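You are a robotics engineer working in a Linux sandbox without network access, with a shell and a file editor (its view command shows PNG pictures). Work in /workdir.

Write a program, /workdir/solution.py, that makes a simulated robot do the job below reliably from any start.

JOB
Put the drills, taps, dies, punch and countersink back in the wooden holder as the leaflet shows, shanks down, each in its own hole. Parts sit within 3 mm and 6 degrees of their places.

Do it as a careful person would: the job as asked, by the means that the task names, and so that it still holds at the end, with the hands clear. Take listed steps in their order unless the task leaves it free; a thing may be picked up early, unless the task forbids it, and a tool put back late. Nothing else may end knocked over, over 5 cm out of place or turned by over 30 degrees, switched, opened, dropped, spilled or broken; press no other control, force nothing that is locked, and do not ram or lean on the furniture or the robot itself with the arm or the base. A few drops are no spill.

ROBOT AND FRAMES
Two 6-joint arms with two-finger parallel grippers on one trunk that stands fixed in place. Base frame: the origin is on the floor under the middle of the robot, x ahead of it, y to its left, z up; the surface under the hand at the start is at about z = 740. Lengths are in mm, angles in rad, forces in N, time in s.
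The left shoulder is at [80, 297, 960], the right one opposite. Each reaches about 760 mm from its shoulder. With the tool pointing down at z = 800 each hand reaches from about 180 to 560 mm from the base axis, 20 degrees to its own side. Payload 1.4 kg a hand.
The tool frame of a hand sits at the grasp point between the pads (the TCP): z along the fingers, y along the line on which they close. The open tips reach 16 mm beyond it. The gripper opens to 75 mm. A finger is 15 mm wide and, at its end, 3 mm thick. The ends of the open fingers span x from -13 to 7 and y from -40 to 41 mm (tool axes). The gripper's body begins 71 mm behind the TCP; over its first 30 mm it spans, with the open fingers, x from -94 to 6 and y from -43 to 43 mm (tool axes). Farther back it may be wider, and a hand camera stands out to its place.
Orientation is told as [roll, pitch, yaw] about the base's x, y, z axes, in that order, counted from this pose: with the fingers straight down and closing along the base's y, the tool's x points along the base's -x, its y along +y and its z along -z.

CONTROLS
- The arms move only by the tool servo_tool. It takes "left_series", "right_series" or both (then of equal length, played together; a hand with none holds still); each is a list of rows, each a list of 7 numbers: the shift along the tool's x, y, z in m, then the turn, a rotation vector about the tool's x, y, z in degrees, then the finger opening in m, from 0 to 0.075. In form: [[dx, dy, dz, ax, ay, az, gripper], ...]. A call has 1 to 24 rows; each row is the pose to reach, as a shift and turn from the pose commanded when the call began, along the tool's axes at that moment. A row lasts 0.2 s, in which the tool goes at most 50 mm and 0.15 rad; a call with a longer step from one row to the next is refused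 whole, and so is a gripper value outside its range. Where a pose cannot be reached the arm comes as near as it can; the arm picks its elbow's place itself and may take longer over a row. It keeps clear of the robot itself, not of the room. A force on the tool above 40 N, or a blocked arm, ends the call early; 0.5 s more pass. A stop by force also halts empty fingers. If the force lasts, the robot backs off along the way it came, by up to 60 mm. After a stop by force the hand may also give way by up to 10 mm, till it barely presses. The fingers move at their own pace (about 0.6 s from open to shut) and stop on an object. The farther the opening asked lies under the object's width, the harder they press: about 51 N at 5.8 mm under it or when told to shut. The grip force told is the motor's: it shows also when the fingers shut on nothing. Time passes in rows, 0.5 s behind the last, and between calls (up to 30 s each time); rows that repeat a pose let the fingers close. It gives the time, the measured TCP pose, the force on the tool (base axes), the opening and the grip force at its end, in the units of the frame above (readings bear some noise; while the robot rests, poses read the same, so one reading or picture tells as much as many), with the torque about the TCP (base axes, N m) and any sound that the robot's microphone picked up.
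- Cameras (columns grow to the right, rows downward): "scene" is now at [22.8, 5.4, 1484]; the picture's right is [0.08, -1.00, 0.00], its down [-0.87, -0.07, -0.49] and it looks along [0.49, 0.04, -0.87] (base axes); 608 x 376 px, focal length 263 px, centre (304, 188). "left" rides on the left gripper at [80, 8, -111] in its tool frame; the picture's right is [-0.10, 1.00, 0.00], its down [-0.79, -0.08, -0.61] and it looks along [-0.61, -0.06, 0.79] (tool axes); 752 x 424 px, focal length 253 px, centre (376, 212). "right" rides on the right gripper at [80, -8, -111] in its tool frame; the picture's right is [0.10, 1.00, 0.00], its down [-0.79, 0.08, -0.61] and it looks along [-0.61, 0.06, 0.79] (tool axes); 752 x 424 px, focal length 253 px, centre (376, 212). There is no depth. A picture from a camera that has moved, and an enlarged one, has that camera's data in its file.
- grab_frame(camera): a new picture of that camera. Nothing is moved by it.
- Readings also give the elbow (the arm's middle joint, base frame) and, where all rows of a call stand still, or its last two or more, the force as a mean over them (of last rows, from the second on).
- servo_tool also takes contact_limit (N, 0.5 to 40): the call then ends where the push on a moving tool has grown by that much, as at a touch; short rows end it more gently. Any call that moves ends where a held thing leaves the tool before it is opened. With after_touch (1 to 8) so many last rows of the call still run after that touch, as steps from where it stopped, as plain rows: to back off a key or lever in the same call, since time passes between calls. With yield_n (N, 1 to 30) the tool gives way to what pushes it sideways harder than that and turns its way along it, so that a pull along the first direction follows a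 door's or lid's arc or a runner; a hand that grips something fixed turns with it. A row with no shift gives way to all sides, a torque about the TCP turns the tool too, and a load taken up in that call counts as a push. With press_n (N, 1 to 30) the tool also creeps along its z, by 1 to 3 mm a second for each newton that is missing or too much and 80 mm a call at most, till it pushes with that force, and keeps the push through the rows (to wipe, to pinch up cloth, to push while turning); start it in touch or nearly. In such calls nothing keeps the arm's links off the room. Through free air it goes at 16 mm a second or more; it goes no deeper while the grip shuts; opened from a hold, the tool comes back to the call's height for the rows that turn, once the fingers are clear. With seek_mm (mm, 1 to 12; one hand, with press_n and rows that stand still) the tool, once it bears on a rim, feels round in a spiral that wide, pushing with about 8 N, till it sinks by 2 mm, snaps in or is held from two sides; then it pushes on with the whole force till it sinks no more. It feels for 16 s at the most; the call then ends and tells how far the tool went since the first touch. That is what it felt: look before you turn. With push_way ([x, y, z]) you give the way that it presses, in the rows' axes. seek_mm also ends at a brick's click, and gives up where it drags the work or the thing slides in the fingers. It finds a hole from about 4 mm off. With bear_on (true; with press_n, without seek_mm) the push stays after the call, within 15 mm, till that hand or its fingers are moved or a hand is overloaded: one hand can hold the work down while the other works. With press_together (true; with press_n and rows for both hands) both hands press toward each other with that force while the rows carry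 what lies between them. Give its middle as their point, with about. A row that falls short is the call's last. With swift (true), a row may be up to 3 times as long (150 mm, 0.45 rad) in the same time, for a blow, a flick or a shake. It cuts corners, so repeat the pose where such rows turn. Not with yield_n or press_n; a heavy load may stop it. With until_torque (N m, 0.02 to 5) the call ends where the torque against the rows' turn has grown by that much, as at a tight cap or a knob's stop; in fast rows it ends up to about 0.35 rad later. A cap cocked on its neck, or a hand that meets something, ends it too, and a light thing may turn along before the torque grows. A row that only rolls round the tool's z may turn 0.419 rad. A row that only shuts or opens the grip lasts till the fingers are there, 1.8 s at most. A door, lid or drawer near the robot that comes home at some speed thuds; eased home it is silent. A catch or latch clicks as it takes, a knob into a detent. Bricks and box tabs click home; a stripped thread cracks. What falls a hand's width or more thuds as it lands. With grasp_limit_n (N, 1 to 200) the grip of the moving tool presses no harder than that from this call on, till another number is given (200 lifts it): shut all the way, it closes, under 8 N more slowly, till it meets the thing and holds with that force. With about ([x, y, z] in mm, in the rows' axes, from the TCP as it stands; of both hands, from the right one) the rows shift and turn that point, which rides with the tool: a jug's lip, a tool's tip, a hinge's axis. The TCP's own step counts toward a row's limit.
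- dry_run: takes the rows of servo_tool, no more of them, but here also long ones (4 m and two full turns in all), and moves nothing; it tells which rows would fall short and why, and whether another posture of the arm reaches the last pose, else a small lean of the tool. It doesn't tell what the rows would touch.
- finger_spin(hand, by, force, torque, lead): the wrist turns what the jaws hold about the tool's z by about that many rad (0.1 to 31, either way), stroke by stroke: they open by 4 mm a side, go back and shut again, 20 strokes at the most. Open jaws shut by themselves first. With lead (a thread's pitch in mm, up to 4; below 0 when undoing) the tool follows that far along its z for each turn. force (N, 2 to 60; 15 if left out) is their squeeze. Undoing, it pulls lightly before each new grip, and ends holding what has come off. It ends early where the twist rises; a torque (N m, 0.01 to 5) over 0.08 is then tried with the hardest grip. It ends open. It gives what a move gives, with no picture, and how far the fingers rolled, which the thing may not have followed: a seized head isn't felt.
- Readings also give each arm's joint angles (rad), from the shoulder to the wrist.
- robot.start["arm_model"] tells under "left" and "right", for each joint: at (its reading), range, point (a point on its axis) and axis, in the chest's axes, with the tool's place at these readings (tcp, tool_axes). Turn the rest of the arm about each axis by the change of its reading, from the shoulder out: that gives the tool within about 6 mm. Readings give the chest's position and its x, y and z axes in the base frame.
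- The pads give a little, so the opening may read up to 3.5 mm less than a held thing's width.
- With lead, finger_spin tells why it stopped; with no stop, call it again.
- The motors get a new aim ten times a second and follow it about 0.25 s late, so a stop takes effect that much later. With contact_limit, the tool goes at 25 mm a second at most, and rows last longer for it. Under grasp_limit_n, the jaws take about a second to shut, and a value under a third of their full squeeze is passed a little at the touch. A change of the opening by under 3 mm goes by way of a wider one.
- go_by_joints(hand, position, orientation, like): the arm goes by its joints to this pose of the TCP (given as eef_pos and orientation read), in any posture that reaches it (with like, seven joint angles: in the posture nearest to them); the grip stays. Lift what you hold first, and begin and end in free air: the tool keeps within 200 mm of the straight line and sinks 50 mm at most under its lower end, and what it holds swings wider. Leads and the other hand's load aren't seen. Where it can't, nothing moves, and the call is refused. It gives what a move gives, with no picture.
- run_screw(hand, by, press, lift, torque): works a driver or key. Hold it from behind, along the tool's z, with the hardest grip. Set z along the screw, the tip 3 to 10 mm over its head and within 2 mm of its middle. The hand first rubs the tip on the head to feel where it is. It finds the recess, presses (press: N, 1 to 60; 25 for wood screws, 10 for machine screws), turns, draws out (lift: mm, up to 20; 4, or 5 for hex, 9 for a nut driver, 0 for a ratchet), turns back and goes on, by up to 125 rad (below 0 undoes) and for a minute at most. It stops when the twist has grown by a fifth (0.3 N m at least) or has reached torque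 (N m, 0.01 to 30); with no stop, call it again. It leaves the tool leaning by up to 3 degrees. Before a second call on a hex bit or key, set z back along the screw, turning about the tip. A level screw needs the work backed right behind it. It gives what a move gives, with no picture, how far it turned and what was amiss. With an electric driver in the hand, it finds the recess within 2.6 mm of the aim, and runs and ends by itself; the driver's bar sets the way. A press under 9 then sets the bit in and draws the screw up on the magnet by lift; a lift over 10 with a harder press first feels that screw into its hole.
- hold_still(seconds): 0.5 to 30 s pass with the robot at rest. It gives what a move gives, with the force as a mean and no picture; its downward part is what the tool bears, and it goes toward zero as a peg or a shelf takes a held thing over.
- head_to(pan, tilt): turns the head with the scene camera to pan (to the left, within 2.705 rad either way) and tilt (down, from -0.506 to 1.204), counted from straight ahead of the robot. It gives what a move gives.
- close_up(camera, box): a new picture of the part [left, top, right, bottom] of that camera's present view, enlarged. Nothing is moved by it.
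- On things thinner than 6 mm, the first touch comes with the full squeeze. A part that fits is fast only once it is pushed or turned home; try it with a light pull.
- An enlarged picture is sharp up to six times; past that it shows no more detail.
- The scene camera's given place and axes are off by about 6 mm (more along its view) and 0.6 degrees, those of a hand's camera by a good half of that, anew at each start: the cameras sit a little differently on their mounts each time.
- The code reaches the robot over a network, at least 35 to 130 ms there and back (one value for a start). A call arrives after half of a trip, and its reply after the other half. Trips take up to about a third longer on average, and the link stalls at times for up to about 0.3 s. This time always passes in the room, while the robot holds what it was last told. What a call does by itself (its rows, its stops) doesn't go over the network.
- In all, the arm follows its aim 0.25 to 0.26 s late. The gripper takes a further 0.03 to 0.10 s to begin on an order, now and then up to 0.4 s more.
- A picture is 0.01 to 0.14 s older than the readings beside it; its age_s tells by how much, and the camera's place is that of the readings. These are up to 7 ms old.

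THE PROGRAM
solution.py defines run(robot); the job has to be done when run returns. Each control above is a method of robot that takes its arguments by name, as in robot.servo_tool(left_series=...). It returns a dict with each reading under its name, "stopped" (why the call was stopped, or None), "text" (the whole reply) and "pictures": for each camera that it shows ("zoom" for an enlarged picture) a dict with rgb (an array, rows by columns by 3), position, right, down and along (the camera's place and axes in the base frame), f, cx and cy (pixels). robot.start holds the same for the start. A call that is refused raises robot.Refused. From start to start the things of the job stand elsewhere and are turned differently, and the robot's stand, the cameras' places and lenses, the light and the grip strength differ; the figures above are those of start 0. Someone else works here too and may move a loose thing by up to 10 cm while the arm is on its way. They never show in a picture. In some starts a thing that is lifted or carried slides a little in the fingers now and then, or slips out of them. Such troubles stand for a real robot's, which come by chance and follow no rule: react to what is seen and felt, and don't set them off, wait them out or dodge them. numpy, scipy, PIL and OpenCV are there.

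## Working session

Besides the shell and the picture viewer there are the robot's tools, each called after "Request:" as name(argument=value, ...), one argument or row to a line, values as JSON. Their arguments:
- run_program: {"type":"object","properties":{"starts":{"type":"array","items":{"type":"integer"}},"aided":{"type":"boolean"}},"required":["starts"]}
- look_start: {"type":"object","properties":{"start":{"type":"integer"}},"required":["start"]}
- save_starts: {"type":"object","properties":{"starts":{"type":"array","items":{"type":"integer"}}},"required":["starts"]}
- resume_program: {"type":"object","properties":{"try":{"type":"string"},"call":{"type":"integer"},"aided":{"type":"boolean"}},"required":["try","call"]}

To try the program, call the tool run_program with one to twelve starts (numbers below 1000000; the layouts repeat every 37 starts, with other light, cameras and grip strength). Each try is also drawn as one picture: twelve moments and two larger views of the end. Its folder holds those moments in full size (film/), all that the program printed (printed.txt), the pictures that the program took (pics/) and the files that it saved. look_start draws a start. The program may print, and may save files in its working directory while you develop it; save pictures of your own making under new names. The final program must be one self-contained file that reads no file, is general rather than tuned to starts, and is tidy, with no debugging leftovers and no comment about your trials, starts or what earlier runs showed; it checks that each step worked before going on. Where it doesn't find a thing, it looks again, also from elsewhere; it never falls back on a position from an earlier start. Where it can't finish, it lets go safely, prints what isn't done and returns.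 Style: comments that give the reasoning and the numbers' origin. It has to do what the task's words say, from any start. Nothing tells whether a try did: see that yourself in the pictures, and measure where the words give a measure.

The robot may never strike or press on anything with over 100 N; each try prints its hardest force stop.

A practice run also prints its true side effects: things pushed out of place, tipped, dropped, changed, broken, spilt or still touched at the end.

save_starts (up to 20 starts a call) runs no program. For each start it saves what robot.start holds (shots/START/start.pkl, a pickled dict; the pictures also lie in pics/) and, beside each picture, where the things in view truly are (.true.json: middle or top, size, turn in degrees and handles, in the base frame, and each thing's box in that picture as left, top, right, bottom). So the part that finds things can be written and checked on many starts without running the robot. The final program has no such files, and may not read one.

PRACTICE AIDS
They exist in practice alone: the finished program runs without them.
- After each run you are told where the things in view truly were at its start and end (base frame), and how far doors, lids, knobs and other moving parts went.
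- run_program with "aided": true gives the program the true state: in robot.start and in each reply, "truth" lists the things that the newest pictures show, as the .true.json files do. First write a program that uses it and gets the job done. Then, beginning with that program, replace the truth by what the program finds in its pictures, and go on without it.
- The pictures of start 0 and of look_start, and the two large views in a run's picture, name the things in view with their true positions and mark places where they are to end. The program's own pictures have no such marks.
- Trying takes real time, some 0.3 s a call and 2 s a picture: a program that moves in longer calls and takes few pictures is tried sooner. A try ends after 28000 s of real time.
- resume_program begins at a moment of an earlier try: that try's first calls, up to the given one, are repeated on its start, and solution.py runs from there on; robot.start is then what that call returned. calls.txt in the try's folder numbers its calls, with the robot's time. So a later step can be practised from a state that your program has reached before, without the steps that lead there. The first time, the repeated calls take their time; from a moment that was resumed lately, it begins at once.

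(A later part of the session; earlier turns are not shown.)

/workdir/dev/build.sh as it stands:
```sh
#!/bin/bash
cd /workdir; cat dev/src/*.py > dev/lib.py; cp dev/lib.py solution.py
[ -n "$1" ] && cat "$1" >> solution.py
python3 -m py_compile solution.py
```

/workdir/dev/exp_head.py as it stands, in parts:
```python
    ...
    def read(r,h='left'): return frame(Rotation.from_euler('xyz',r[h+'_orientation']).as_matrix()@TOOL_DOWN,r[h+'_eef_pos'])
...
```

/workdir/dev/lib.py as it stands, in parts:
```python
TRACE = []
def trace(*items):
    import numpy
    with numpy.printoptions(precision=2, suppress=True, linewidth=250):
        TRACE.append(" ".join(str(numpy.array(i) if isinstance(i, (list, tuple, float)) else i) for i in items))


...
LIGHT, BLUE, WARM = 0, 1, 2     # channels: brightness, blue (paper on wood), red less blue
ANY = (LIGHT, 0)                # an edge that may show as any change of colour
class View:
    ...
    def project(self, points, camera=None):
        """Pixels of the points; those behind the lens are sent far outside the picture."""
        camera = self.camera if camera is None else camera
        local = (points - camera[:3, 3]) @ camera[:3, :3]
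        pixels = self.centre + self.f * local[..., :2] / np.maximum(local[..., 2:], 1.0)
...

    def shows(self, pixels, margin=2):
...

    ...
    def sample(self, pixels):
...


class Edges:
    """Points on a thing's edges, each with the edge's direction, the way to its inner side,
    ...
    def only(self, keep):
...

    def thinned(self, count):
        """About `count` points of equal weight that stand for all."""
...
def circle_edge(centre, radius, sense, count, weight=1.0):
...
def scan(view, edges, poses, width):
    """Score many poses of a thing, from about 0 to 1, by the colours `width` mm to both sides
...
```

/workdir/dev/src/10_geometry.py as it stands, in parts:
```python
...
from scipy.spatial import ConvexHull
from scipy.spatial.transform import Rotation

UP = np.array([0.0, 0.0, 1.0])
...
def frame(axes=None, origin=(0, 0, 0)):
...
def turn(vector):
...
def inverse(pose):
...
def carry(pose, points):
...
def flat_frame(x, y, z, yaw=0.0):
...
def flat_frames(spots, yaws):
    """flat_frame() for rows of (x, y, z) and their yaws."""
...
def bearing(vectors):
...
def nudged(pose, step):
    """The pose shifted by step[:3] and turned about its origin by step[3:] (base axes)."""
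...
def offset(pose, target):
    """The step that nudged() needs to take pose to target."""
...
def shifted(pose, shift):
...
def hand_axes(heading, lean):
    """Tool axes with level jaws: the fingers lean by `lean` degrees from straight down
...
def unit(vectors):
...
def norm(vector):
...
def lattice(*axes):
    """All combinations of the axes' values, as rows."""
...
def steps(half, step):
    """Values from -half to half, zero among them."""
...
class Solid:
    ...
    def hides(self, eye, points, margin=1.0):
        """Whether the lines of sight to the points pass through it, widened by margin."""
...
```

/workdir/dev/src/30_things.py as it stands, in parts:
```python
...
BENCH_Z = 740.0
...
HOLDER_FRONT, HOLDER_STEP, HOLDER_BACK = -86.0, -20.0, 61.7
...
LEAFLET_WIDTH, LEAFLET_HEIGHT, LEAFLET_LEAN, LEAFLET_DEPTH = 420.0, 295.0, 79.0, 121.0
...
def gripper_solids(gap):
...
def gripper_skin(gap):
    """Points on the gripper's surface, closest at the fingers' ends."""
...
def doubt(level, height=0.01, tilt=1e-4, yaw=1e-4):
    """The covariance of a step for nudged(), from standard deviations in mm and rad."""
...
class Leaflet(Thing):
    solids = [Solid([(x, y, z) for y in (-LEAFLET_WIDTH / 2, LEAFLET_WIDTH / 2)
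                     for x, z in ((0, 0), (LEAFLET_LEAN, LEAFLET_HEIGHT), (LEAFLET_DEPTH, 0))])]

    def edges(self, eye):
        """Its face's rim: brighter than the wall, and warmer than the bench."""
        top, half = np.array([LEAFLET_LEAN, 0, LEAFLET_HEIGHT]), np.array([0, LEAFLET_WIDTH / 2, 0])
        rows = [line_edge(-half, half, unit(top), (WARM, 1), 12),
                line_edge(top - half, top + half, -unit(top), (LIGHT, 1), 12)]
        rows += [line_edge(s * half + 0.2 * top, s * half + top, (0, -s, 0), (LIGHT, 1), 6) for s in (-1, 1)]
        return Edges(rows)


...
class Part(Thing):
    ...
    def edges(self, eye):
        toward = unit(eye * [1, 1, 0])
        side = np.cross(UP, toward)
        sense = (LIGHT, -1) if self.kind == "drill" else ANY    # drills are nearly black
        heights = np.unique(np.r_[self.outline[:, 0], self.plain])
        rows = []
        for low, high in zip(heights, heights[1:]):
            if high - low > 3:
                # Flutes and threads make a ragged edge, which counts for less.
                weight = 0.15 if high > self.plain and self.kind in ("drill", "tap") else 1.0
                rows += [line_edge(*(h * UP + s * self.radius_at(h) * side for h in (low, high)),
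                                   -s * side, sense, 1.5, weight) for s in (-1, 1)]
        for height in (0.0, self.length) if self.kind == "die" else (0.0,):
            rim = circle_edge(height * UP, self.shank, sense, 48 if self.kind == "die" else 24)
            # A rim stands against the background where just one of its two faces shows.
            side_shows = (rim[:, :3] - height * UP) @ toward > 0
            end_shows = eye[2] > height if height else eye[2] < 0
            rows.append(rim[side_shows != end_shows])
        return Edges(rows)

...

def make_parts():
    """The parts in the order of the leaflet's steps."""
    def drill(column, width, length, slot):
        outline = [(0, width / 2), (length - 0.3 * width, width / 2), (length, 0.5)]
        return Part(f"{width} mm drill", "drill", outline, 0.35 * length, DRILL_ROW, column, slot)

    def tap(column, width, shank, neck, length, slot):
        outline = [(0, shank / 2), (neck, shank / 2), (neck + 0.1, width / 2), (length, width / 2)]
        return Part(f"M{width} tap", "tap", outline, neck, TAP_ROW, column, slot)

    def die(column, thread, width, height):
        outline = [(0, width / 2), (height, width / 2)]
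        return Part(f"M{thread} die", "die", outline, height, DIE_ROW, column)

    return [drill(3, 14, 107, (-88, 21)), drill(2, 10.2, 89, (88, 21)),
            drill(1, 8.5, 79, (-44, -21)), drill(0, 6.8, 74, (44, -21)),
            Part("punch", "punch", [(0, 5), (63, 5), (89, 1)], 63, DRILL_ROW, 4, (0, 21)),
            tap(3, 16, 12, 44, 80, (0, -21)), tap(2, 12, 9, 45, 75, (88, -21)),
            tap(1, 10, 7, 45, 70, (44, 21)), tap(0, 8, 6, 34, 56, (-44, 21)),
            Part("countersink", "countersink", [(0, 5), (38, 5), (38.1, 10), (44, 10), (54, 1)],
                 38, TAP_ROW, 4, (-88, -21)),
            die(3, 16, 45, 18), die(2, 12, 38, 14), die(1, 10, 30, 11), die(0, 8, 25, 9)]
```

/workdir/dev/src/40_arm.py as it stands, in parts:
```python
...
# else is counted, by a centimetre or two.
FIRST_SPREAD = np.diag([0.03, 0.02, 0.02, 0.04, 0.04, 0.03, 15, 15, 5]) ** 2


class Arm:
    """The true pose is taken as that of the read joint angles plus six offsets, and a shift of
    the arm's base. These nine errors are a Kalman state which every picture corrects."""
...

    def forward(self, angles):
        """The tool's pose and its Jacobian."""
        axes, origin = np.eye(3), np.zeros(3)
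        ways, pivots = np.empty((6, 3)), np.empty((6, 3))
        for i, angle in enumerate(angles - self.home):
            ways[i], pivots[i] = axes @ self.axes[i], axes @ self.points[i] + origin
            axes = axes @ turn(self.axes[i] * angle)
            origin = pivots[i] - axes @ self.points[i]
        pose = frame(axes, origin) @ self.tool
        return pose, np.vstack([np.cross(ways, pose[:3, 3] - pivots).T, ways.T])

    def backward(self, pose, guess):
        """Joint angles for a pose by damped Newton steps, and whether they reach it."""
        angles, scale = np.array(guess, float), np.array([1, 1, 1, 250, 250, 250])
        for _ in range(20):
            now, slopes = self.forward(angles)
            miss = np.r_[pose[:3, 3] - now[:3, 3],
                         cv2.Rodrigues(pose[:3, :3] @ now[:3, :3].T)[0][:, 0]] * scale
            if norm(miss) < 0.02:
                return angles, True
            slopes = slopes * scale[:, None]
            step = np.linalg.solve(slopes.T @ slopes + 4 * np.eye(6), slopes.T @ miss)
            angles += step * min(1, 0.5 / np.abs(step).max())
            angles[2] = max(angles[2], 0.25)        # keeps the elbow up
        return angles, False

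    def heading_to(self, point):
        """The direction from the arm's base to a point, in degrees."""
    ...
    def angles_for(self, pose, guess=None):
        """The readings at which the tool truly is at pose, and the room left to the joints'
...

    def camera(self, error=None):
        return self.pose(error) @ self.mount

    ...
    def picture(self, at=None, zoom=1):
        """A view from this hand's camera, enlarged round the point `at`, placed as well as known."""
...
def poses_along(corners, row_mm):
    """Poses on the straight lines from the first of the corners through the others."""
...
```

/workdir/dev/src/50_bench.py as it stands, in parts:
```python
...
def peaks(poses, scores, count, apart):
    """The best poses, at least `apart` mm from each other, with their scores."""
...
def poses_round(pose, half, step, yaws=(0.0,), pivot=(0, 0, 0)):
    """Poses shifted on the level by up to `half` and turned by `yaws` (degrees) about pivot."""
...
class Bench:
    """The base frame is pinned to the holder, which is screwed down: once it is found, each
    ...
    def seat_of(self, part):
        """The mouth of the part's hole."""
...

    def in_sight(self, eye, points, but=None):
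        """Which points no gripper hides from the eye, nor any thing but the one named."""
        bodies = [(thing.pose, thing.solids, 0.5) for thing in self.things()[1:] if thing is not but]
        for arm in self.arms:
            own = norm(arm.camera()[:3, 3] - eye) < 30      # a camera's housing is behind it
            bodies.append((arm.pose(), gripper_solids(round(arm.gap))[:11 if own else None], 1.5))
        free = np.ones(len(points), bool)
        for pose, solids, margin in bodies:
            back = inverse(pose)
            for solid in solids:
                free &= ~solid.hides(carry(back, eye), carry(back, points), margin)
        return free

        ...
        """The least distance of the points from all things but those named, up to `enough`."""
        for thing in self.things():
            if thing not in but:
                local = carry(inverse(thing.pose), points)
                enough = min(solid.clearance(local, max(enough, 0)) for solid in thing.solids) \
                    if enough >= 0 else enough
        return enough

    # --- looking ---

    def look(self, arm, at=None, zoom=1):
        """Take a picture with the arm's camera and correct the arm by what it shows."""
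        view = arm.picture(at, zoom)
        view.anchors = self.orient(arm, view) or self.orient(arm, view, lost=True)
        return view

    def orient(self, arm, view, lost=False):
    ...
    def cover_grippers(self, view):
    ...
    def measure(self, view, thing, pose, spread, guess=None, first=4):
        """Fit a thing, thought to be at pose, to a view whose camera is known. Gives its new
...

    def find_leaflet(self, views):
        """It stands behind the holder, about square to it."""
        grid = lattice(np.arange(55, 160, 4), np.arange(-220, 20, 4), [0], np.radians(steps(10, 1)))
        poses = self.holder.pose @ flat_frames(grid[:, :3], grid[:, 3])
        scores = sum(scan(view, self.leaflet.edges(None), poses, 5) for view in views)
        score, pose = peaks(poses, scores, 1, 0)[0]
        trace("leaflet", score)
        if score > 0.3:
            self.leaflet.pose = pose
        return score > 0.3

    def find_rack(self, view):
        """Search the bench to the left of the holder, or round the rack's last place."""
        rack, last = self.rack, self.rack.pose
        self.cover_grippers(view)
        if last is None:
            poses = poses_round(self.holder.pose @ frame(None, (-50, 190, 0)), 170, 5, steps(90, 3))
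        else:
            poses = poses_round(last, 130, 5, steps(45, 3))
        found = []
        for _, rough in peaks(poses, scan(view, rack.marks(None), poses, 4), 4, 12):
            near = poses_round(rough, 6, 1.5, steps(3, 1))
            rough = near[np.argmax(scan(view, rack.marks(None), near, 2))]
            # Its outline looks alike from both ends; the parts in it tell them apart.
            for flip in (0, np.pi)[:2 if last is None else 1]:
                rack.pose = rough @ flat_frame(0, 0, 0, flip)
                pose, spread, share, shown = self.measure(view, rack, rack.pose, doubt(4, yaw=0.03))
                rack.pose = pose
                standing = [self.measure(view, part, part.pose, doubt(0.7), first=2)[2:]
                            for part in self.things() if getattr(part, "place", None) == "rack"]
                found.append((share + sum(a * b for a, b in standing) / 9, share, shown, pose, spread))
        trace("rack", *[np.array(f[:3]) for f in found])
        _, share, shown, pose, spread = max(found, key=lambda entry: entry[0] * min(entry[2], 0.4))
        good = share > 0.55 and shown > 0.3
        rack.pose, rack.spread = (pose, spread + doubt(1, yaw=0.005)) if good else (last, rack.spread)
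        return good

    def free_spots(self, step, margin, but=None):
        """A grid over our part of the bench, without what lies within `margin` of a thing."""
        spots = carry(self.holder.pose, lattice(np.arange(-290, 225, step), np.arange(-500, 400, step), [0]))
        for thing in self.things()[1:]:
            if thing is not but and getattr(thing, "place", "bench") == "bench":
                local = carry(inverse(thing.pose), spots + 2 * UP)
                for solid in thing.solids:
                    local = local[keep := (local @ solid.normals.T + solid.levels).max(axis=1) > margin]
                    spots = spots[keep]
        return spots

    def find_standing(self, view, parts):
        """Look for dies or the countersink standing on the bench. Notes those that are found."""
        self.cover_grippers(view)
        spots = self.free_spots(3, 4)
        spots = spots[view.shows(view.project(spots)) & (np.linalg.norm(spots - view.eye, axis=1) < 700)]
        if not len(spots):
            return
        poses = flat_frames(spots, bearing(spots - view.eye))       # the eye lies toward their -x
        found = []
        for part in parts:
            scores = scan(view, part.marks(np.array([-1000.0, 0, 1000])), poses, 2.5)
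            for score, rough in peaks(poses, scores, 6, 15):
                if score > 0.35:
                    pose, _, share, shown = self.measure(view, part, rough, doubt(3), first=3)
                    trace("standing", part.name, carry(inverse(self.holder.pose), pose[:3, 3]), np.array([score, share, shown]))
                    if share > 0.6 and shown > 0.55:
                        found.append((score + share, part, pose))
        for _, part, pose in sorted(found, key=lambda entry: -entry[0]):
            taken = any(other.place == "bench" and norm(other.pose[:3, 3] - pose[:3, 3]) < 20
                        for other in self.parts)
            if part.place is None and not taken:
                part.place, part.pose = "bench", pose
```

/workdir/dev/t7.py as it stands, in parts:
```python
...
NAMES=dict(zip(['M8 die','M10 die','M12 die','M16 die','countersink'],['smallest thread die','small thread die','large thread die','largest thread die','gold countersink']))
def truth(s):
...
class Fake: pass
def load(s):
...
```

```bash
cd /workdir/dev && python3 - <<'E'
p='src/40_arm.py'; s=open(p).read()
s=s.replace('''    def forward(self, angles):
        """The tool's pose and its Jacobian."""
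        axes, origin''','''    def forward(self, angles):
        """The tool's pose, and each joint's axis and a point on it."""
        axes, origin''')
s=s.replace('''        pose = frame(axes, origin) @ self.tool
        return pose, np.vstack([np.cross(ways, pose[:3, 3] - pivots).T, ways.T])
''','''        return frame(axes, origin) @ self.tool, ways, pivots
''')
s=s.replace("now, slopes = self.forward(angles)","now, ways, pivots = self.forward(angles)")
s=s.replace("            slopes = slopes * scale[:, None]\n","            slopes = np.vstack([np.cross(ways, now[:3, 3] - pivots).T, ways.T]) * scale[:, None]\n")
s=s.replace('''    def camera(self, error=None):''','''    def balls(self, angles):
        """Centres and radii of balls that hold the arm: its links first, then the gripper."""
        pose, _, pivots = self.forward(angles + self.error[:6])
        links = [np.linspace(pivots[i], pivots[i + 1], LINK_BALLS // 2) for i in (1, 2)]
        centres = np.vstack([*links, carry(pose, GRIPPER_BALLS[:, :3])]) + self.error[6:]
        return centres, np.r_[np.full(LINK_BALLS, LINK_RADIUS), GRIPPER_BALLS[:, 3]]

    def camera(self, error=None):''')
s=s.replace('''FIRST_SPREAD =''','''FIRST_SPREAD =''').replace('''15, 15, 5]) ** 2
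''','''15, 15, 5]) ** 2
LINK_BALLS, LINK_RADIUS = 14, 48.0
GRIPPER_BALLS = np.array([(10, 0, 30, 30), (0, 0, -10, 45), (-45, 0, -65, 70), (-47, 0, -130, 45),
                          (-90, 0, -160, 55), (30, 0, -125, 20), (85, 0, -125, 30)], float)
''')
open(p,'w').write(s)

p='src/30_things.py'; s=open(p).read()
a=s.index("        for height in (0.0, self.length) if self.kind"); b=s.index("def make_parts")
s=s[:a]+'''        foot = circle_edge(np.zeros(3), self.shank, sense, 48 if self.kind == "die" else 24)
        # The foot's rim stands against the background where just one of its two faces shows.
        rows.append(foot[(foot[:, :3] @ toward > 0) != (eye[2] < 0)])
        if self.kind == "die":
            rows.append(circle_edge(self.length * UP, self.radius, sense, 48))
        return Edges(rows)

    def marks(self, eye):
        """A die may be darker or brighter than the bench, but its cut-out is dark. The
        countersink is gold."""
        rows = self.edges(eye).thinned(36).rows
        if self.kind == "die":
            return Edges([rows, circle_edge(self.length * UP, 0.55 * self.radius, (LIGHT, -1), 12)])
        if self.kind == "countersink":
            rows[:, 9:11] = WARM, 1
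        return Edges([rows])

    def looks_right(self, view, pose):
        """Whether what has this part's outline at pose also has its cut-out, or its colour."""
        def colours(height, radii):
            points = np.vstack([circle_edge(height * UP, r * self.radius, ANY, 24)[:, :3] for r in radii])
            return view.sample(view.project(carry(pose, points))[None])[0]

        if self.kind == "die":
            face, middle = colours(self.length, (0.75, 0.85)), colours(self.length, (0.25, 0.35, 0.45, 0.55))
            trace("die", np.percentile(middle[:, LIGHT], 15) / np.median(face[:, LIGHT]))
            return np.percentile(middle[:, LIGHT], 15) < 0.75 * np.median(face[:, LIGHT])
        head = np.median(colours(self.plain + 6, (0.3, 0.6)), axis=0)
        trace("gold", head[WARM] / head[LIGHT])
        return self.kind != "countersink" or head[WARM] > 0.6 * head[LIGHT]


'''+s[b:]
open(p,'w').write(s)

p='src/50_bench.py'; s=open(p).read()
a=s.index("    def in_sight("); b=s.index("    # --- looking ---")
s=s[:a]+'''    def in_sight(self, eye, points, but=()):
        """Which points no gripper and no thing hides from the eye, leaving out those named."""
        bodies = [(thing.pose, thing.solids, 0.5) for thing in self.things()[1:] if thing not in but]
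        for arm in self.arms:
            if arm not in but:
                own = norm(arm.camera()[:3, 3] - eye) < 30      # a camera's housing is behind it
                bodies.append((arm.pose(), gripper_solids(round(arm.gap))[:11 if own else None], 1.5))
        free = np.ones(len(points), bool)
        for pose, solids, margin in bodies:
            back = inverse(pose)
            for solid in solids:
                free &= ~solid.hides(carry(back, eye), carry(back, points), margin)
        return free

    def visible(self, view, thing, pose=None):
        """The thing's edges that the view should show, in the thing's frame."""
        pose = thing.pose if pose is None else pose
        edges = thing.edges(carry(inverse(pose), view.eye))
        edges = edges.only(view.shows(view.project(carry(pose, edges.points))))
        return edges.only(self.in_sight(view.eye, carry(pose, edges.points), [thing]))

'''+s[b:]
a=s.index("    def find_leaflet("); b=s.index("    def find_rack(")
s=s[:a]+'''    def find_leaflet(self, view):
        """It stands behind the holder, about square to it. All views so far count; until they
        show it, it is taken to stand as near as it can."""
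        grid = lattice(np.arange(55, 160, 4), np.arange(-220, 20, 4), [0], np.radians(steps(10, 1)))
        poses = self.holder.pose @ flat_frames(grid[:, :3], grid[:, 3])
        self.leaflet.votes = self.leaflet.votes + scan(view, self.leaflet.edges(None), poses, 5)
        score, pose = peaks(poses, self.leaflet.votes, 1, 0)[0]
        trace("leaflet", score, carry(inverse(self.holder.pose), pose[:3, 3]))
        self.leaflet.pose = pose if score > 0.4 else self.holder.pose @ frame(None, (HOLDER_BACK, -100, 0))

'''+s[b:]
s=s.replace('''        rack, last = self.rack, self.rack.pose
        self.cover_grippers(view)
''','''        rack, last = self.rack, self.rack.pose
''')
a=s.index("    def free_spots(")
s=s[:a]+'''    def free_spots(self, step, margin, but=None):
        """A grid over our part of the bench, without what lies within `margin` of a thing."""
        spots = carry(self.holder.pose, lattice(np.arange(-222, 225, step), np.arange(-485, 400, step), [0]))
        for thing in self.things()[1:]:
            if thing is not but and getattr(thing, "place", "bench") == "bench":
                local = carry(inverse(thing.pose), spots + 2 * UP)
                for solid in thing.solids:
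                    free = (local @ solid.normals.T + solid.levels).max(axis=1) > margin
                    local, spots = local[free], spots[free]
        return spots

    def examine(self, view, part, rough, half):
        """Fit a part that stands within `half` mm of a rough pose to an enlarged view. Gives
        the share of its edges that were met (zero if it is not this part), and its pose."""
        near = poses_round(rough, half, 1.0)
        guess = near[np.argmax(scan(view, part.marks(carry(inverse(rough), view.eye)), near, 1.5))]
        pose, _, share, shown = self.measure(view, part, guess, doubt(3, height=2), first=2)
        trace("examine", part.name, carry(inverse(self.holder.pose), pose[:3, 3]), np.array([share, shown]))
        return (share if share > 0.6 and shown > 0.5 and part.looks_right(view, pose) else 0.0), pose

    def find_standing(self, arm, view):
        """Look for missing dies and the countersink, and check each likely spot enlarged."""
        spots = self.free_spots(3, 4)
        spots = spots[view.shows(view.project(spots)) & (np.linalg.norm(spots - view.eye, axis=1) < 600)]
        poses = flat_frames(spots, bearing(spots - view.eye))       # the eye lies toward their -x
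        missing = [part for part in self.parts if part.slot is None and part.place is None and len(spots)]
        likely = []
        for part in missing:
            likely += peaks(poses, scan(view, part.marks(np.array([-600.0, 0, 1000])), poses, 2.5), 5, 15)
        checked = []
        for score, rough in sorted(likely, key=lambda entry: -entry[0]):
            if missing and score > 0.3 and all(norm(rough[:3, 3] - spot) > 14 for spot in checked):
                trace("likely", score, carry(inverse(self.holder.pose), rough[:3, 3]))
                close = arm.picture(rough[:3, 3] + 15 * UP, 6)
                (share, pose), part = max(((self.examine(close, part, rough, 14), part) for part in missing),
                                          key=lambda entry: entry[0][0])
                checked.append((pose if share else rough)[:3, 3])
                if share:
                    part.place, part.pose = "bench", pose
                    missing.remove(part)

    def take_stock(self, arm, view):
        """Look in a plain view for all that is missing."""
        self.cover_grippers(view)
        self.find_leaflet(view)
        if self.rack.pose is None:
            pegs = [part for part in self.rack.parts if part.place is None]
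            for part in pegs:
                part.place = "rack"
            if not self.find_rack(view):
                for part in pegs:
                    part.place = part.pose = None
        self.find_standing(arm, view)
'''
open(p,'w').write(s)
p='src/30_things.py'; s=open(p).read()
s=s.replace('''(LEAFLET_DEPTH, 0))])]
''','''(LEAFLET_DEPTH, 0))])]
    votes = 0.0     # for each pose that it may have, summed over the pictures
''')
open(p,'w').write(s)
E
cat > src/60_moves.py <<'E'
# ---------------------------------------------------------------------------------------
# Planning: how to hold a part, from where to look, and by which way to go
# ---------------------------------------------------------------------------------------

PINCH = np.array([1.5, 0.0, 12.5])      # a part's axis runs through here, between the tips
FINGER_HEEL = np.array([6.0, 0.0, 16.0])    # the lowest point of a leaning finger
PICK_ROOM, RELEASE_ROOM = 15.0, 8.0     # how much wider than the part the fingers open
ARMS_APART = 25.0


class Setback(Exception):
    """A step did not work out; what is known of the things has been brought up to date."""


def grip_heights(part):
    """How high over the part's foot the fingers may end: over the holder when it is home, and
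    on the part's thickest stretch. A low die is only started into its pocket."""
    if part.kind == "die":
        return [min(0.45 * part.length, 6.5)]
    highest = {"drill": part.length - 24, "tap": part.length - 18, "punch": 48, "countersink": 31}[part.kind]
    return np.unique([min(highest, part.depth + 14), highest])[::-1]


def nominal_hold(lean, height):
    """The pose in the tool's frame of an upright part that is gripped with that lean."""
    axes = hand_axes(0, lean)
    return inverse(frame(axes, (-(axes @ PINCH)[0], 0, height - (axes @ FINGER_HEEL)[2])))


def upright(hold, foot, heading):
    """The tool's pose that stands a part, held at `hold`, upright on `foot`."""
    along = hold[:3, 2]
    forward = unit(np.cross((0, 1, 0), along))
    axes = turn([0, 0, np.radians(heading)]) @ np.array([forward, np.cross(along, forward), along])
    return frame(axes, foot - axes @ hold[:3, 3])


class Obstacles:
    """The things as they stand now, but for some. Slim parts count as points against the
    gripper's solids, and the large things as solids against its skin."""

    def __init__(self, bench, but=()):
        things = [thing for thing in bench.things() if thing not in but]
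        self.large = [(inverse(thing.pose), thing.solids) for thing in things if not isinstance(thing, Part)]
        self.points = np.vstack([np.zeros((0, 3))] + [carry(thing.pose, thing.skin) for thing in things
                                                      if isinstance(thing, Part)])

    def clearance(self, arm, pose, angles, opening, enough, laden=False):
        """The least distance of the arm from them (with its load if laden), up to `enough`."""
        bodies = [(pose, gripper_solids(round(opening)), gripper_skin(round(opening)))]
        if laden and arm.load:
            bodies.append((pose @ arm.hold, arm.load.solids, arm.load.skin))
        links = arm.balls(angles)[0][2:LINK_BALLS]
        least = min(enough, cdist(links, self.points).min(initial=np.inf) - LINK_RADIUS)
        for back, solids in self.large:
            for solid in solids:
                least = min(least, solid.clearance(carry(back, links), LINK_RADIUS + enough) - LINK_RADIUS)
        for body, own_solids, skin in bodies:
            for solids, points in [(own_solids, carry(inverse(body), self.points)),
                                   *((solids, carry(back @ body, skin)) for back, solids in self.large)]:
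                least = min(least, *(solid.clearance(points, enough) for solid in solids))
        return least


class Planner:
    def __init__(self, bench):
        self.bench = bench

    def other(self, arm):
        return next(other for other in self.bench.arms if other is not arm)

    def apart(self, arm, angles, others=None):
        """The distance of the arm at these angles from the other one, in any of its postures."""
        other = self.other(arm)
        centres, radii = arm.balls(angles)
        balls = [other.balls(posture) for posture in others or [other.angles]]
        return min((cdist(centres, far) - radii[:, None] - far_radii).min() for far, far_radii in balls)

    # --- grips ---

    def stance(self, arm, part, hold, foot, opening, obstacles=None):
        """The best heading at which the arm can stand the part on `foot` or take it from there,
        going straight down and up. Gives a score, which is negative if there is none, and it."""
        obstacles = obstacles or Obstacles(self.bench, [part])
        ahead = arm.heading_to(foot)
        # A die's grip is meant to come near what it stands on, so that much is let off.
        lifts = (6 if part.kind == "die" else 0, 25, 70)
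        best = (-1.0, ahead)
        for swing in sorted(steps(70, 10), key=abs):
            ceiling, score, angles = 17 - abs(swing) / 20, np.inf, None
            for lift in lifts:
                if min(score, ceiling) <= best[0]:
                    break
                pose = upright(hold, foot + lift * UP, ahead + swing)
                angles, room = arm.angles_for(pose, angles)
                clear = obstacles.clearance(arm, pose, angles, opening, 9) if room > 0.03 else 0
                # Room of 9 mm and 0.2 rad is all that the errors of a move can use up.
                score = min(score, ceiling - 9 + clear - 20 * max(0.2 - room, 0) if clear > 2.5 else -1)
            if min(score, ceiling) > best[0]:
                best = (score, ahead + swing)
        return best

    def grip(self, part, start, goal):
        """The best arm, hold and heading to take the part from start to goal, or None."""
        obstacles, width = Obstacles(self.bench, [part]), 2 * part.radius
        best = (0.0, None)
        for arm in sorted(self.bench.arms, key=lambda arm: norm(start - arm.base)):
            # At 30 degrees the hand's camera sees the foot well and the body clears the pegs.
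            for lean in (30, 40, 20, 50, 55, 10, 60, 0):
                for height in grip_heights(part):
                    hold, cost = nominal_hold(lean, height), abs(lean - 30) / 10
                    if 17 - cost <= best[0]:
                        continue
                    there = self.stance(arm, part, hold, goal, width + RELEASE_ROOM, obstacles)[0]
                    if there - cost > best[0]:
                        here, heading = self.stance(arm, part, hold, start, width + PICK_ROOM, obstacles)
                        if min(here, there) - cost > best[0]:
                            best = (min(here, there) - cost, (arm, hold, heading))
        trace("grip", part.name, best[0], best[1] and (best[1][0].side, np.array([np.degrees(np.arcsin(-best[1][1][0, 2])), best[1][2]])))
        return best[1]

    def staging_spot(self, part, later):
        """A free spot to which the part can be taken now, and from which it can be taken home
        when things stand as in `later`, a context in which they do."""
        bench = self.bench
        spots = bench.free_spots(30, part.radius + 35, but=part)
        local = carry(inverse(bench.holder.pose), spots)
        spots = spots[(local[:, 0] > -185) & (local[:, 0] < 0)]
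        farthest = np.max([np.linalg.norm(spots - arm.base, axis=1) for arm in bench.arms], axis=0)
        for spot in spots[np.argsort(farthest)][:40:3]:
            if self.grip(part, part.pose[:3, 3], spot):
                with later():
                    if self.grip(part, spot, bench.seat_of(part) - part.depth * UP):
                        return spot
        return None

    # --- looking ---

    def viewpoint(self, arm, points, distance, slant, across=None):
        """A pose from which the arm's camera sees the points, as nearly as can be from that
        distance and that many degrees off the vertical, and not along the heading `across`."""
        target, obstacles = points.mean(axis=0), Obstacles(self.bench)
        options = lattice(distance * np.array([1, 1.2, 1.45]), (15, 30, 45, 55, 65), steps(45, 15))
        costs = options[:, 0] / 80 + np.abs(options[:, 1] - slant) / 15 + np.abs(options[:, 2]) / 25
        for far, slant, swing in options[np.argsort(costs)]:
            heading = arm.heading_to(target) + swing
            eye = target - far * hand_axes(heading, slant)[:, 2]
            axes = hand_axes(heading, slant - 20)       # the fingers begin 28 degrees off the tool's z
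            pose = frame(axes, eye - axes @ arm.mount[:3, 3])
            if across is not None and abs(np.sin(np.radians(heading - across))) < 0.65:
                continue
            angles, room = arm.angles_for(pose)
            # That high, the fingers also clear the tallest drill if it has not been found yet.
            if (room > 0.1 and pose[2, 3] > BENCH_Z + 140 and self.apart(arm, angles) > ARMS_APART + 15
                    and obstacles.clearance(arm, pose, angles, 60, 25) >= 25
                    and self.bench.in_sight(eye, points, [arm, self.other(arm).load]).all()):
                return pose
        return None

    # --- ways ---

    def route(self, arm, goal, opening, shy):
        """Corners of a way to goal: straight up, across, and straight down. Also gives postures
        along it. It keeps off the other arm if shy. None if there is none."""
        start, obstacles = arm.pose(), Obstacles(self.bench, [arm.load])
        top = max(start[2, 3], goal[2, 3])
        # Reckoned where the hand is still being lifted clear, or let down, things come nearer.
        for margin, rise, pull in lattice((16, 8), (0, 25, 50, 80, 110, 150), (0, 70, -70, 140)):
            first, last = (shifted(pose, (top + rise - pose[2, 3]) * UP) for pose in (start, goal))
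            middle = nudged(first, offset(first, last) / 2)
            middle = shifted(middle, pull * unit((arm.base - middle[:3, 3]) * [1, 1, 0]))
            level = [first] + poses_along([first, middle, last], 16)
            legs = [(pose, False) for pose in poses_along([start, first], 40)]
            legs += [(pose, True) for pose in level] + [(pose, False) for pose in poses_along([last, goal], 40)]
            postures = [arm.angles]
            least = min(ARMS_APART, self.apart(arm, arm.angles) - 5)
            for pose, across in legs:
                angles, room = arm.angles_for(pose, postures[-1])
                if (room < 0 or shy and self.apart(arm, angles) < least or across
                        and obstacles.clearance(arm, pose, angles, opening, margin, True) < margin):
                    break
                postures.append(angles)
            else:
                return [first, middle, last], postures
        return None

    def travel(self, arm, goal, opening=None):
        """Take the tool to goal. The other arm makes way if it has to."""
        opening = arm.opening if opening is None else opening
        widest = max(opening, arm.gap)
        route = self.route(arm, goal, widest, shy=False)
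        if route and min(self.apart(arm, angles) for angles in route[1]) < ARMS_APART:
            self.make_way(self.other(arm), route[1])
            route = self.route(arm, goal, widest, shy=True)
        if not route:
            raise Setback("there is no free way")
        self.follow(arm, route[0], goal, opening)

    def follow(self, arm, corners, goal, opening):
        """Each leg is a move of its own, so that no corner is cut."""
        first, middle, last = corners
        if first[2, 3] - arm.pose()[2, 3] > 3:
            self.move(arm, first)
        self.move(arm, middle, last, opening=opening)
        if last[2, 3] - goal[2, 3] > 3:
            self.move(arm, goal)

    def make_way(self, arm, postures):
        """Draw the arm back to its own side, clear of those postures of the other arm."""
        outward = np.sign(arm.base[1])
        for swing in (-15, 10, 35):
            heading = outward * swing
            spot = arm.base + turn([0, 0, np.radians(heading)]) @ (240, 0, 0)
            goal = frame(hand_axes(heading, 5), (*spot[:2], BENCH_Z + 230))
            angles = arm.angles_for(goal)[0]
            route = self.apart(arm, angles, postures) > ARMS_APART and self.route(arm, goal, arm.gap, shy=True)
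            if route:
                return self.follow(arm, route[0], goal, arm.opening)

    @staticmethod
    def move(arm, *targets, **options):
        if not arm.move(*targets, **options):
            raise Setback(f"the {arm.side} arm was stopped: {arm.stopped}")
E
sed -i 's/^from scipy.spatial.transform/from scipy.spatial.distance import cdist\nfrom scipy.spatial.transform/' src/10_geometry.py
./build.sh
cat > t10.py <<'E'
# offline planning over all layouts, from true positions
from t7 import *
H=json.load(open('holders2.json')); H['6']=[474,135,0]
PEG=dict(zip(['14 mm drill','10.2 mm drill'],['largest twist drill','large twist drill']))
def world(s):
    r=Fake(); r.start=pickle.load(open(f'/workdir/shots/{s}/start.pkl','rb')); B=Bench(r); T=truth(s)
    h=H[str(s)]; B.holder.pose=flat_frame(h[0],h[1],740,np.radians(h[2]))
    a,b=[np.array(T[n]['centre'][:2]) for n in PEG.values()]; R=flat_frame(0,0,740,bearing(b-a)); R[:2,3]=(a+b)/2-R[:2,:2]@(0,21); B.rack.pose=R
    L=T.get('leaflet'); 
    B.leaflet.pose=flat_frame(*L['centre'][:2],740,np.radians(L['yaw']+90))@frame(None,(-60.5,0,0)) if L else B.holder.pose@frame(None,(62,-100,0))
    for p in B.parts:
        if p.slot is not None: p.place='rack'
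        elif NAMES[p.name] in T: p.place='bench'; p.pose=flat_frame(*T[NAMES[p.name]]['centre'][:2],740)
    B.things(); return B
if __name__=='__main__':
  for s in map(int,sys.argv[1:]):
    B=world(s); P=Planner(B); t=time.time(); o=[]
    for p in B.parts:
        if p.place is None: o.append('?'); continue
        seat=B.seat_of(p)-p.depth*UP
        g=P.grip(p,p.pose[:3,3],seat); sc=float(lib.TRACE[-1].split(p.name)[1].split()[0])
        o.append(f"{g[0].side[0]}{np.degrees(np.arcsin(-g[1][0,2])):.0f}:{sc:.0f}" if g else 'NONE')
        p.place='seat'; p.pose=frame(None,seat)
    print(s,' '.join(o),round(time.time()-t),flush=True)
E
(python3 -W ignore t10.py $(seq 0 18) > /tmp/a.txt 2>&1 &  python3 -W ignore t10.py $(seq 19 36) > /tmp/b.txt 2>&1; wait); cat /tmp/a.txt /tmp/b.txt
```

```text
Traceback (most recent call last):
  File "/workdir/dev/t10.py", line 21, in <module>
    g=P.grip(p,p.pose[:3,3],seat); sc=float(lib.TRACE[-1].split(p.name)[1].split()[0])
  File "/workdir/dev/lib.py", line 1178, in grip
    trace("grip", part.name, best[0], best[1] and (best[1][0].side, np.array([np.degrees(np.arcsin(-best[1][1][0, 2])), best[1][2]])))
    ~~~~~^^^^^^^^^^^^^^^^^^^^^^^^^^^^^^^^^^^^^^^^^^^^^^^^^^^^^^^^^^^^^^^^^^^^^^^^^^^^^^^^^^^^^^^^^^^^^^^^^^^^^^^^^^^^^^^^^^^^^^^^^^^^^
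  File "/workdir/dev/lib.py", line 7, in trace
    TRACE.append(" ".join(str(numpy.array(i) if isinstance(i, (list, tuple, float)) else i) for i in items))
                 ~~~~~~~~^^^^^^^^^^^^^^^^^^^^^^^^^^^^^^^^^^^^^^^^^^^^^^^^^^^^^^^^^^^^^^^^^^^^^^^^^^^^^^^^^^
  File "/workdir/dev/lib.py", line 7, in <genexpr>
    TRACE.append(" ".join(str(numpy.array(i) if isinstance(i, (list, tuple, float)) else i) for i in items))
                              ~~~~~~~~~~~^^^
ValueError: setting an array element with a sequence. The requested array has an inhomogeneous shape after 1 dimensions. The detected shape was (2,) + inhomogeneous part.
Traceback (most recent call last):
  File "/workdir/dev/t10.py", line 21, in <module>
    g=P.grip(p,p.pose[:3,3],seat); sc=float(lib.TRACE[-1].split(p.name)[1].split()[0])
  File "/workdir/dev/lib.py", line 1178, in grip
    trace("grip", part.name, best[0], best[1] and (best[1][0].side, np.array([np.degrees(np.arcsin(-best[1][1][0, 2])), best[1][2]])))
    ~~~~~^^^^^^^^^^^^^^^^^^^^^^^^^^^^^^^^^^^^^^^^^^^^^^^^^^^^^^^^^^^^^^^^^^^^^^^^^^^^^^^^^^^^^^^^^^^^^^^^^^^^^^^^^^^^^^^^^^^^^^^^^^^^^
  File "/workdir/dev/lib.py", line 7, in trace
    TRACE.append(" ".join(str(numpy.array(i) if isinstance(i, (list, tuple, float)) else i) for i in items))
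                 ~~~~~~~~^^^^^^^^^^^^^^^^^^^^^^^^^^^^^^^^^^^^^^^^^^^^^^^^^^^^^^^^^^^^^^^^^^^^^^^^^^^^^^^^^^
  File "/workdir/dev/lib.py", line 7, in <genexpr>
    TRACE.append(" ".join(str(numpy.array(i) if isinstance(i, (list, tuple, float)) else i) for i in items))
                              ~~~~~~~~~~~^^^
ValueError: setting an array element with a sequence. The requested array has an inhomogeneous shape after 1 dimensions. The detected shape was (2,) + inhomogeneous part.
```

```bash
cd /workdir/dev && cat > src/05_trace.py <<'E'
TRACE = []


def trace(*items):
    import numpy

    def show(item):
        if isinstance(item, (list, tuple)):
            return "[" + " ".join(show(i) for i in item) + "]"
        if isinstance(item, numpy.ndarray):
            return show(item.tolist())
        return f"{item:.2f}".rstrip("0").rstrip(".") if isinstance(item, (float, numpy.floating)) else str(item)
    TRACE.append(" ".join(show(i) for i in items))


E
./build.sh; export OMP_NUM_THREADS=1 OPENBLAS_NUM_THREADS=1
(python3 -W ignore t10.py $(seq 0 18) > /tmp/a.txt 2>&1 &  python3 -W ignore t10.py $(seq 19 36) > /tmp/b.txt 2>&1; wait); cat /tmp/a.txt /tmp/b.txt | cut -c1-200
```

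```text
0 l30:17 l30:17 l30:17 l30:17 l30:16 l30:16 l30:17 l30:17 l30:17 r30:15 r30:14 l30:14 l30:14 r30:13 4
1 r30:17 l30:16 l30:16 l30:16 l50:14 r30:17 l30:17 l30:17 l30:17 r30:15 r30:15 r30:15 r40:13 r30:13 5
2 l30:17 l30:17 l30:17 l30:16 l30:16 l30:16 l30:17 l30:17 l30:17 l30:14 l30:14 l30:14 l30:14 l55:8 4
3 l30:17 l30:16 l30:17 l30:17 l30:16 l30:17 l30:17 l30:17 l30:17 l30:15 l30:15 l30:15 l30:14 l50:11 4
4 l30:17 l30:17 l30:17 l30:16 l30:16 l30:16 l30:17 l30:17 l30:17 r30:15 l30:13 l30:14 r30:13 r30:13 5
5 l30:17 l30:16 l30:16 l30:16 l40:16 l30:17 l30:17 l30:17 l30:17 l30:14 l30:14 r30:14 l30:14 r30:13 4
6 l30:17 l30:17 l30:17 l30:17 l30:16 l30:16 l30:17 l30:17 l30:17 r30:15 r30:14 r30:14 r30:13 r30:13 4
7 l30:17 l30:17 l30:17 l30:17 l40:15 l30:16 l30:17 l30:17 l30:17 r30:15 r30:14 l30:14 r30:13 r30:13 4
8 l40:16 l40:16 l30:16 l30:16 l50:14 l40:16 l30:17 l30:17 l30:17 l40:13 r30:15 l30:15 r30:14 l30:13 5
9 l30:17 l40:16 l30:16 l30:16 l40:16 l30:16 l30:17 l30:17 l30:17 l30:14 r30:14 r40:13 l30:14 l40:9 6
10 l50:15 l40:16 l40:16 l30:16 l50:14 l40:16 l30:17 l30:17 l30:17 r40:14 r30:15 r30:15 r30:14 l30:13 5
11 l30:17 l30:17 l30:17 l30:17 l30:16 l30:16 l30:17 l30:17 l30:17 r30:15 r30:14 l30:14 l30:14 r30:13 4
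12 l55:14 l50:15 l40:16 r55:14 l60:13 l50:15 l40:16 l40:16 l30:17 r40:13 r30:15 r30:14 r30:14 r40:10 9
13 l30:17 l30:17 l30:17 l30:17 r30:16 r30:17 l30:17 l30:17 l30:17 r30:15 r30:14 r30:14 l30:14 r30:13 3
14 l30:17 l30:16 l30:16 l30:16 l40:16 l30:16 l30:17 l30:17 l30:17 r30:15 r30:14 l30:15 l30:14 r30:13 4
15 l30:17 l30:16 l30:16 l30:16 l40:16 l30:17 l30:17 l30:17 l30:17 l30:14 l30:14 l30:15 r30:13 r40:12 4
16 l30:17 l30:16 l30:16 l30:16 l40:16 l30:16 l30:17 l30:17 l30:17 r30:15 l30:14 l30:14 l30:14 NONE 5
17 l30:17 l30:17 l30:17 l30:17 l30:16 l30:16 l30:17 l30:17 l30:17 l30:14 r30:14 l30:14 l30:14 r50:10 5
18 r30:17 l30:16 l30:16 l30:16 r40:16 l30:16 l30:17 l30:17 l30:17 r30:15 r30:15 r30:15 r30:14 r30:13 5
19 l30:17 l30:16 l30:16 l30:16 l40:16 l30:16 l30:16 l30:17 l30:17 l30:14 r30:14 l30:14 r30:13 l40:11 5
20 l30:17 l30:16 l30:16 l30:16 l40:16 l30:16 l30:17 l30:17 l30:17 r30:15 r30:13 l40:14 l30:14 r30:13 5
21 l50:15 l50:15 l40:16 l40:14 l60:14 l50:15 l40:16 l30:17 l30:17 r40:14 r30:15 r30:14 l30:14 r40:12 8
22 l40:16 l30:16 l30:16 l30:16 l40:16 l30:17 l30:17 l30:17 l30:17 l30:14 r30:14 r30:14 l30:14 l30:13 4
23 l40:16 l40:16 l30:16 l30:16 l50:14 l30:17 l30:16 l30:17 l30:17 l40:13 r40:14 r30:15 r30:14 l30:13 5
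24 l40:16 l40:16 l30:16 l30:16 l50:14 l30:17 l40:16 l30:17 l30:17 l40:13 r30:14 r50:8 l30:14 r40:12 6
25 r50:15 l50:15 l40:16 l40:15 l60:13 l50:15 l40:16 l40:16 l30:17 r40:14 r40:14 l30:15 r30:14 r40:12 9
26 l40:16 l40:16 l30:16 l30:16 l50:14 l40:16 l30:17 l30:17 l30:17 r40:14 r30:15 r30:15 l30:14 r40:12 5
27 l40:16 l30:16 l30:16 l30:16 l40:16 l30:16 l30:17 l30:17 l30:17 r30:15 r30:15 r30:15 l30:14 r30:13 5
28 l30:17 l30:16 l30:16 l30:16 l40:15 l30:16 l30:16 l30:17 l30:17 r30:15 r50:12 l30:14 r30:13 r30:13 6
29 r30:17 l30:17 l30:17 l30:16 l50:14 l30:16 l30:17 l30:17 l30:17 r30:15 r30:15 l30:15 r30:14 r30:13 4
30 l30:17 l40:15 l30:16 l30:16 l40:16 l30:16 NONE l30:17 l30:17 r30:15 r30:14 r40:13 l30:14 r30:13 7
31 l40:16 l30:17 l30:17 l30:17 l50:14 l30:16 l30:17 l30:17 l30:17 r30:15 r30:15 r30:15 r30:14 r30:13 5
32 l50:15 l50:15 l40:16 l40:14 l60:14 l50:15 l40:16 l30:17 l30:17 r40:14 r30:15 r30:14 r30:14 NONE 8
33 l40:16 l40:16 l30:16 l30:16 l50:14 l40:16 l30:17 l30:17 l30:17 r40:14 r30:15 r30:15 r30:14 r40:12 5
34 l40:16 l40:16 l30:16 l30:16 l50:14 l40:16 l30:17 l30:17 l30:17 r30:15 r30:15 r30:15 l30:14 l30:13 5
35 r30:17 l30:17 l30:17 l30:17 l50:14 r30:17 l30:17 l30:17 l30:17 r30:15 r30:15 r30:15 r30:14 l30:13 4
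36 l30:17 l30:16 l30:16 l30:16 l40:16 l30:16 l40:16 l30:17 l30:17 l30:14 r30:14 l30:14 r30:13 r30:13 5
```

```bash
cd /workdir/dev && cat > t11.py <<'E'
from t10 import *
for s,k in ((16,13),(32,13),(30,6),(2,13),(24,11),(9,13)):
    B=world(s); P=Planner(B); p=B.parts[k]; ih=inverse(B.holder.pose)
    print(s,p.name,p.pose[:2,3],'H',carry(ih,p.pose[:3,3]),'leaf',carry(ih,B.leaflet.pose[:3,3]),'rack',carry(ih,B.rack.pose[:3,3]),np.degrees(bearing(B.rack.pose[:3,0])).round())
    for stage in ('now','later'):
        if stage=='later':
            for q in B.parts[:k]: q.place='seat'; q.pose=frame(None,B.seat_of(q)-q.depth*UP)
        for a in B.arms:
            f=lambda foot,w:[round(P.stance(a,p,nominal_hold(l,grip_heights(p)[0]),foot,2*p.radius+w)[0]) for l in (0,10,20,30,40,50,55,60)]
            print('  ',stage,a.side,f(p.pose[:3,3],15),f(B.seat_of(p)-p.depth*UP,8))
E
python3 -W ignore t11.py
```

```text
16 M8 die [451. -71.] H [  53.62 -260.22    0.  ] leaf [  62. -100.    0.] rack [-43.2  128.36   0.  ] 32.0
   now left [-1, -1, -1, -1, -1, -1, -1, -1] [13, 13, 13, 13, 13, 12, 11, 11]
   now right [-1, -1, -1, -1, -1, -1, -1, -1] [-1, -1, -1, 13, 13, 13, 13, 13]
   later left [-1, -1, -1, -1, -1, -1, -1, -1] [12, 13, 13, 13, 13, 12, 11, 11]
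   later right [-1, -1, -1, -1, -1, -1, -1, -1] [-1, -1, -1, 13, 13, 13, 13, 13]
32 M8 die [ 690. -240.] H [  99.72 -329.28    0.  ] leaf [  62. -100.    0.] rack [-80.44 120.7    0.  ] -9.0
   now left [-1, -1, -1, -1, -1, -1, -1, -1] [-1, -1, 13, 13, 13, 13, 13, 13]
   now right [-1, -1, -1, -1, -1, -1, -1, -1] [-1, -1, -1, -1, 13, 13, 13, 12]
   later left [-1, -1, -1, -1, -1, -1, -1, -1] [-1, -1, 13, 13, 13, 13, 13, 13]
   later right [-1, -1, -1, -1, -1, -1, -1, -1] [-1, -1, -1, -1, 13, 13, 13, 13]
30 M12 tap [521.11 229.  ] H [81.82 96.36  5.  ] leaf [  62. -100.    0.] rack [-8.64 97.75  0.  ] 13.0
   now left [-1, -1, -1, -1, -1, -1, -1, -1] [13, 16, 17, 17, 17, 17, 17, 17]
   now right [-1, -1, -1, -1, -1, -1, -1, -1] [-1, -1, 17, 17, 17, 17, 17, 17]
   later left [-1, -1, -1, -1, -1, -1, -1, -1] [13, 16, 16, 17, 17, 17, 17, 17]
   later right [-1, -1, -1, -1, -1, -1, -1, -1] [-1, -1, 16, 17, 17, 17, 17, 17]
2 M8 die [759. 187.] H [ 117.71 -440.18    0.  ] leaf [ 107.5  -143.57    0.  ] rack [-26.07 140.94   0.  ] 79.0
   now left [-1, -1, -1, -1, -1, -1, -1, -1] [12, 13, 13, 13, 13, 11, 11, 11]
   now right [-1, -1, -1, -1, -1, -1, -1, -1] [-1, -1, -1, -1, -1, -1, -1, -1]
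   later left [-1, -1, -1, -1, -1, -1, 15, -1] [12, 12, 13, 13, 13, 11, 11, 11]
   later right [-1, -1, -1, -1, -1, -1, -1, -1] [-1, -1, -1, -1, -1, -1, -1, -1]
24 M12 die [ 608. -317.] H [  63.98 -462.55    0.  ] leaf [  62. -100.    0.] rack [-27.64 137.17   0.  ] 4.0
   now left [-1, -1, -1, -1, -1, -1, -1, -1] [-1, 14, 15, 15, 15, 15, 15, 15]
   now right [-1, -1, -1, -1, -1, 10, 11, 8] [-1, -1, 12, 14, 14, 14, 14, 14]
   later left [-1, -1, -1, -1, -1, -1, -1, -1] [-1, 12, 14, 15, 15, 15, 15, 15]
   later right [-1, -1, -1, -1, -1, 10, 11, 8] [-1, -1, -1, 14, 14, 14, 14, 14]
9 M8 die [350.  96.] H [-99.59 -33.12   0.  ] leaf [  62. -100.    0.] rack [-25.52 137.58   0.  ] -30.0
   now left [-1, -1, -1, -1, 10, 11, 11, -1] [12, 13, 13, 13, 13, 13, 13, 13]
   now right [-1, -1, -1, -1, 9, 10, 10, -1] [-1, -1, 13, 13, 13, 13, 13, 12]
   later left [-1, -1, -1, -1, 10, 11, 11, -1] [12, 12, 13, 13, 13, 13, 13, 13]
   later right [-1, -1, -1, -1, 9, 10, 10, -1] [-1, -1, 13, 13, 13, 13, 13, 13]
```

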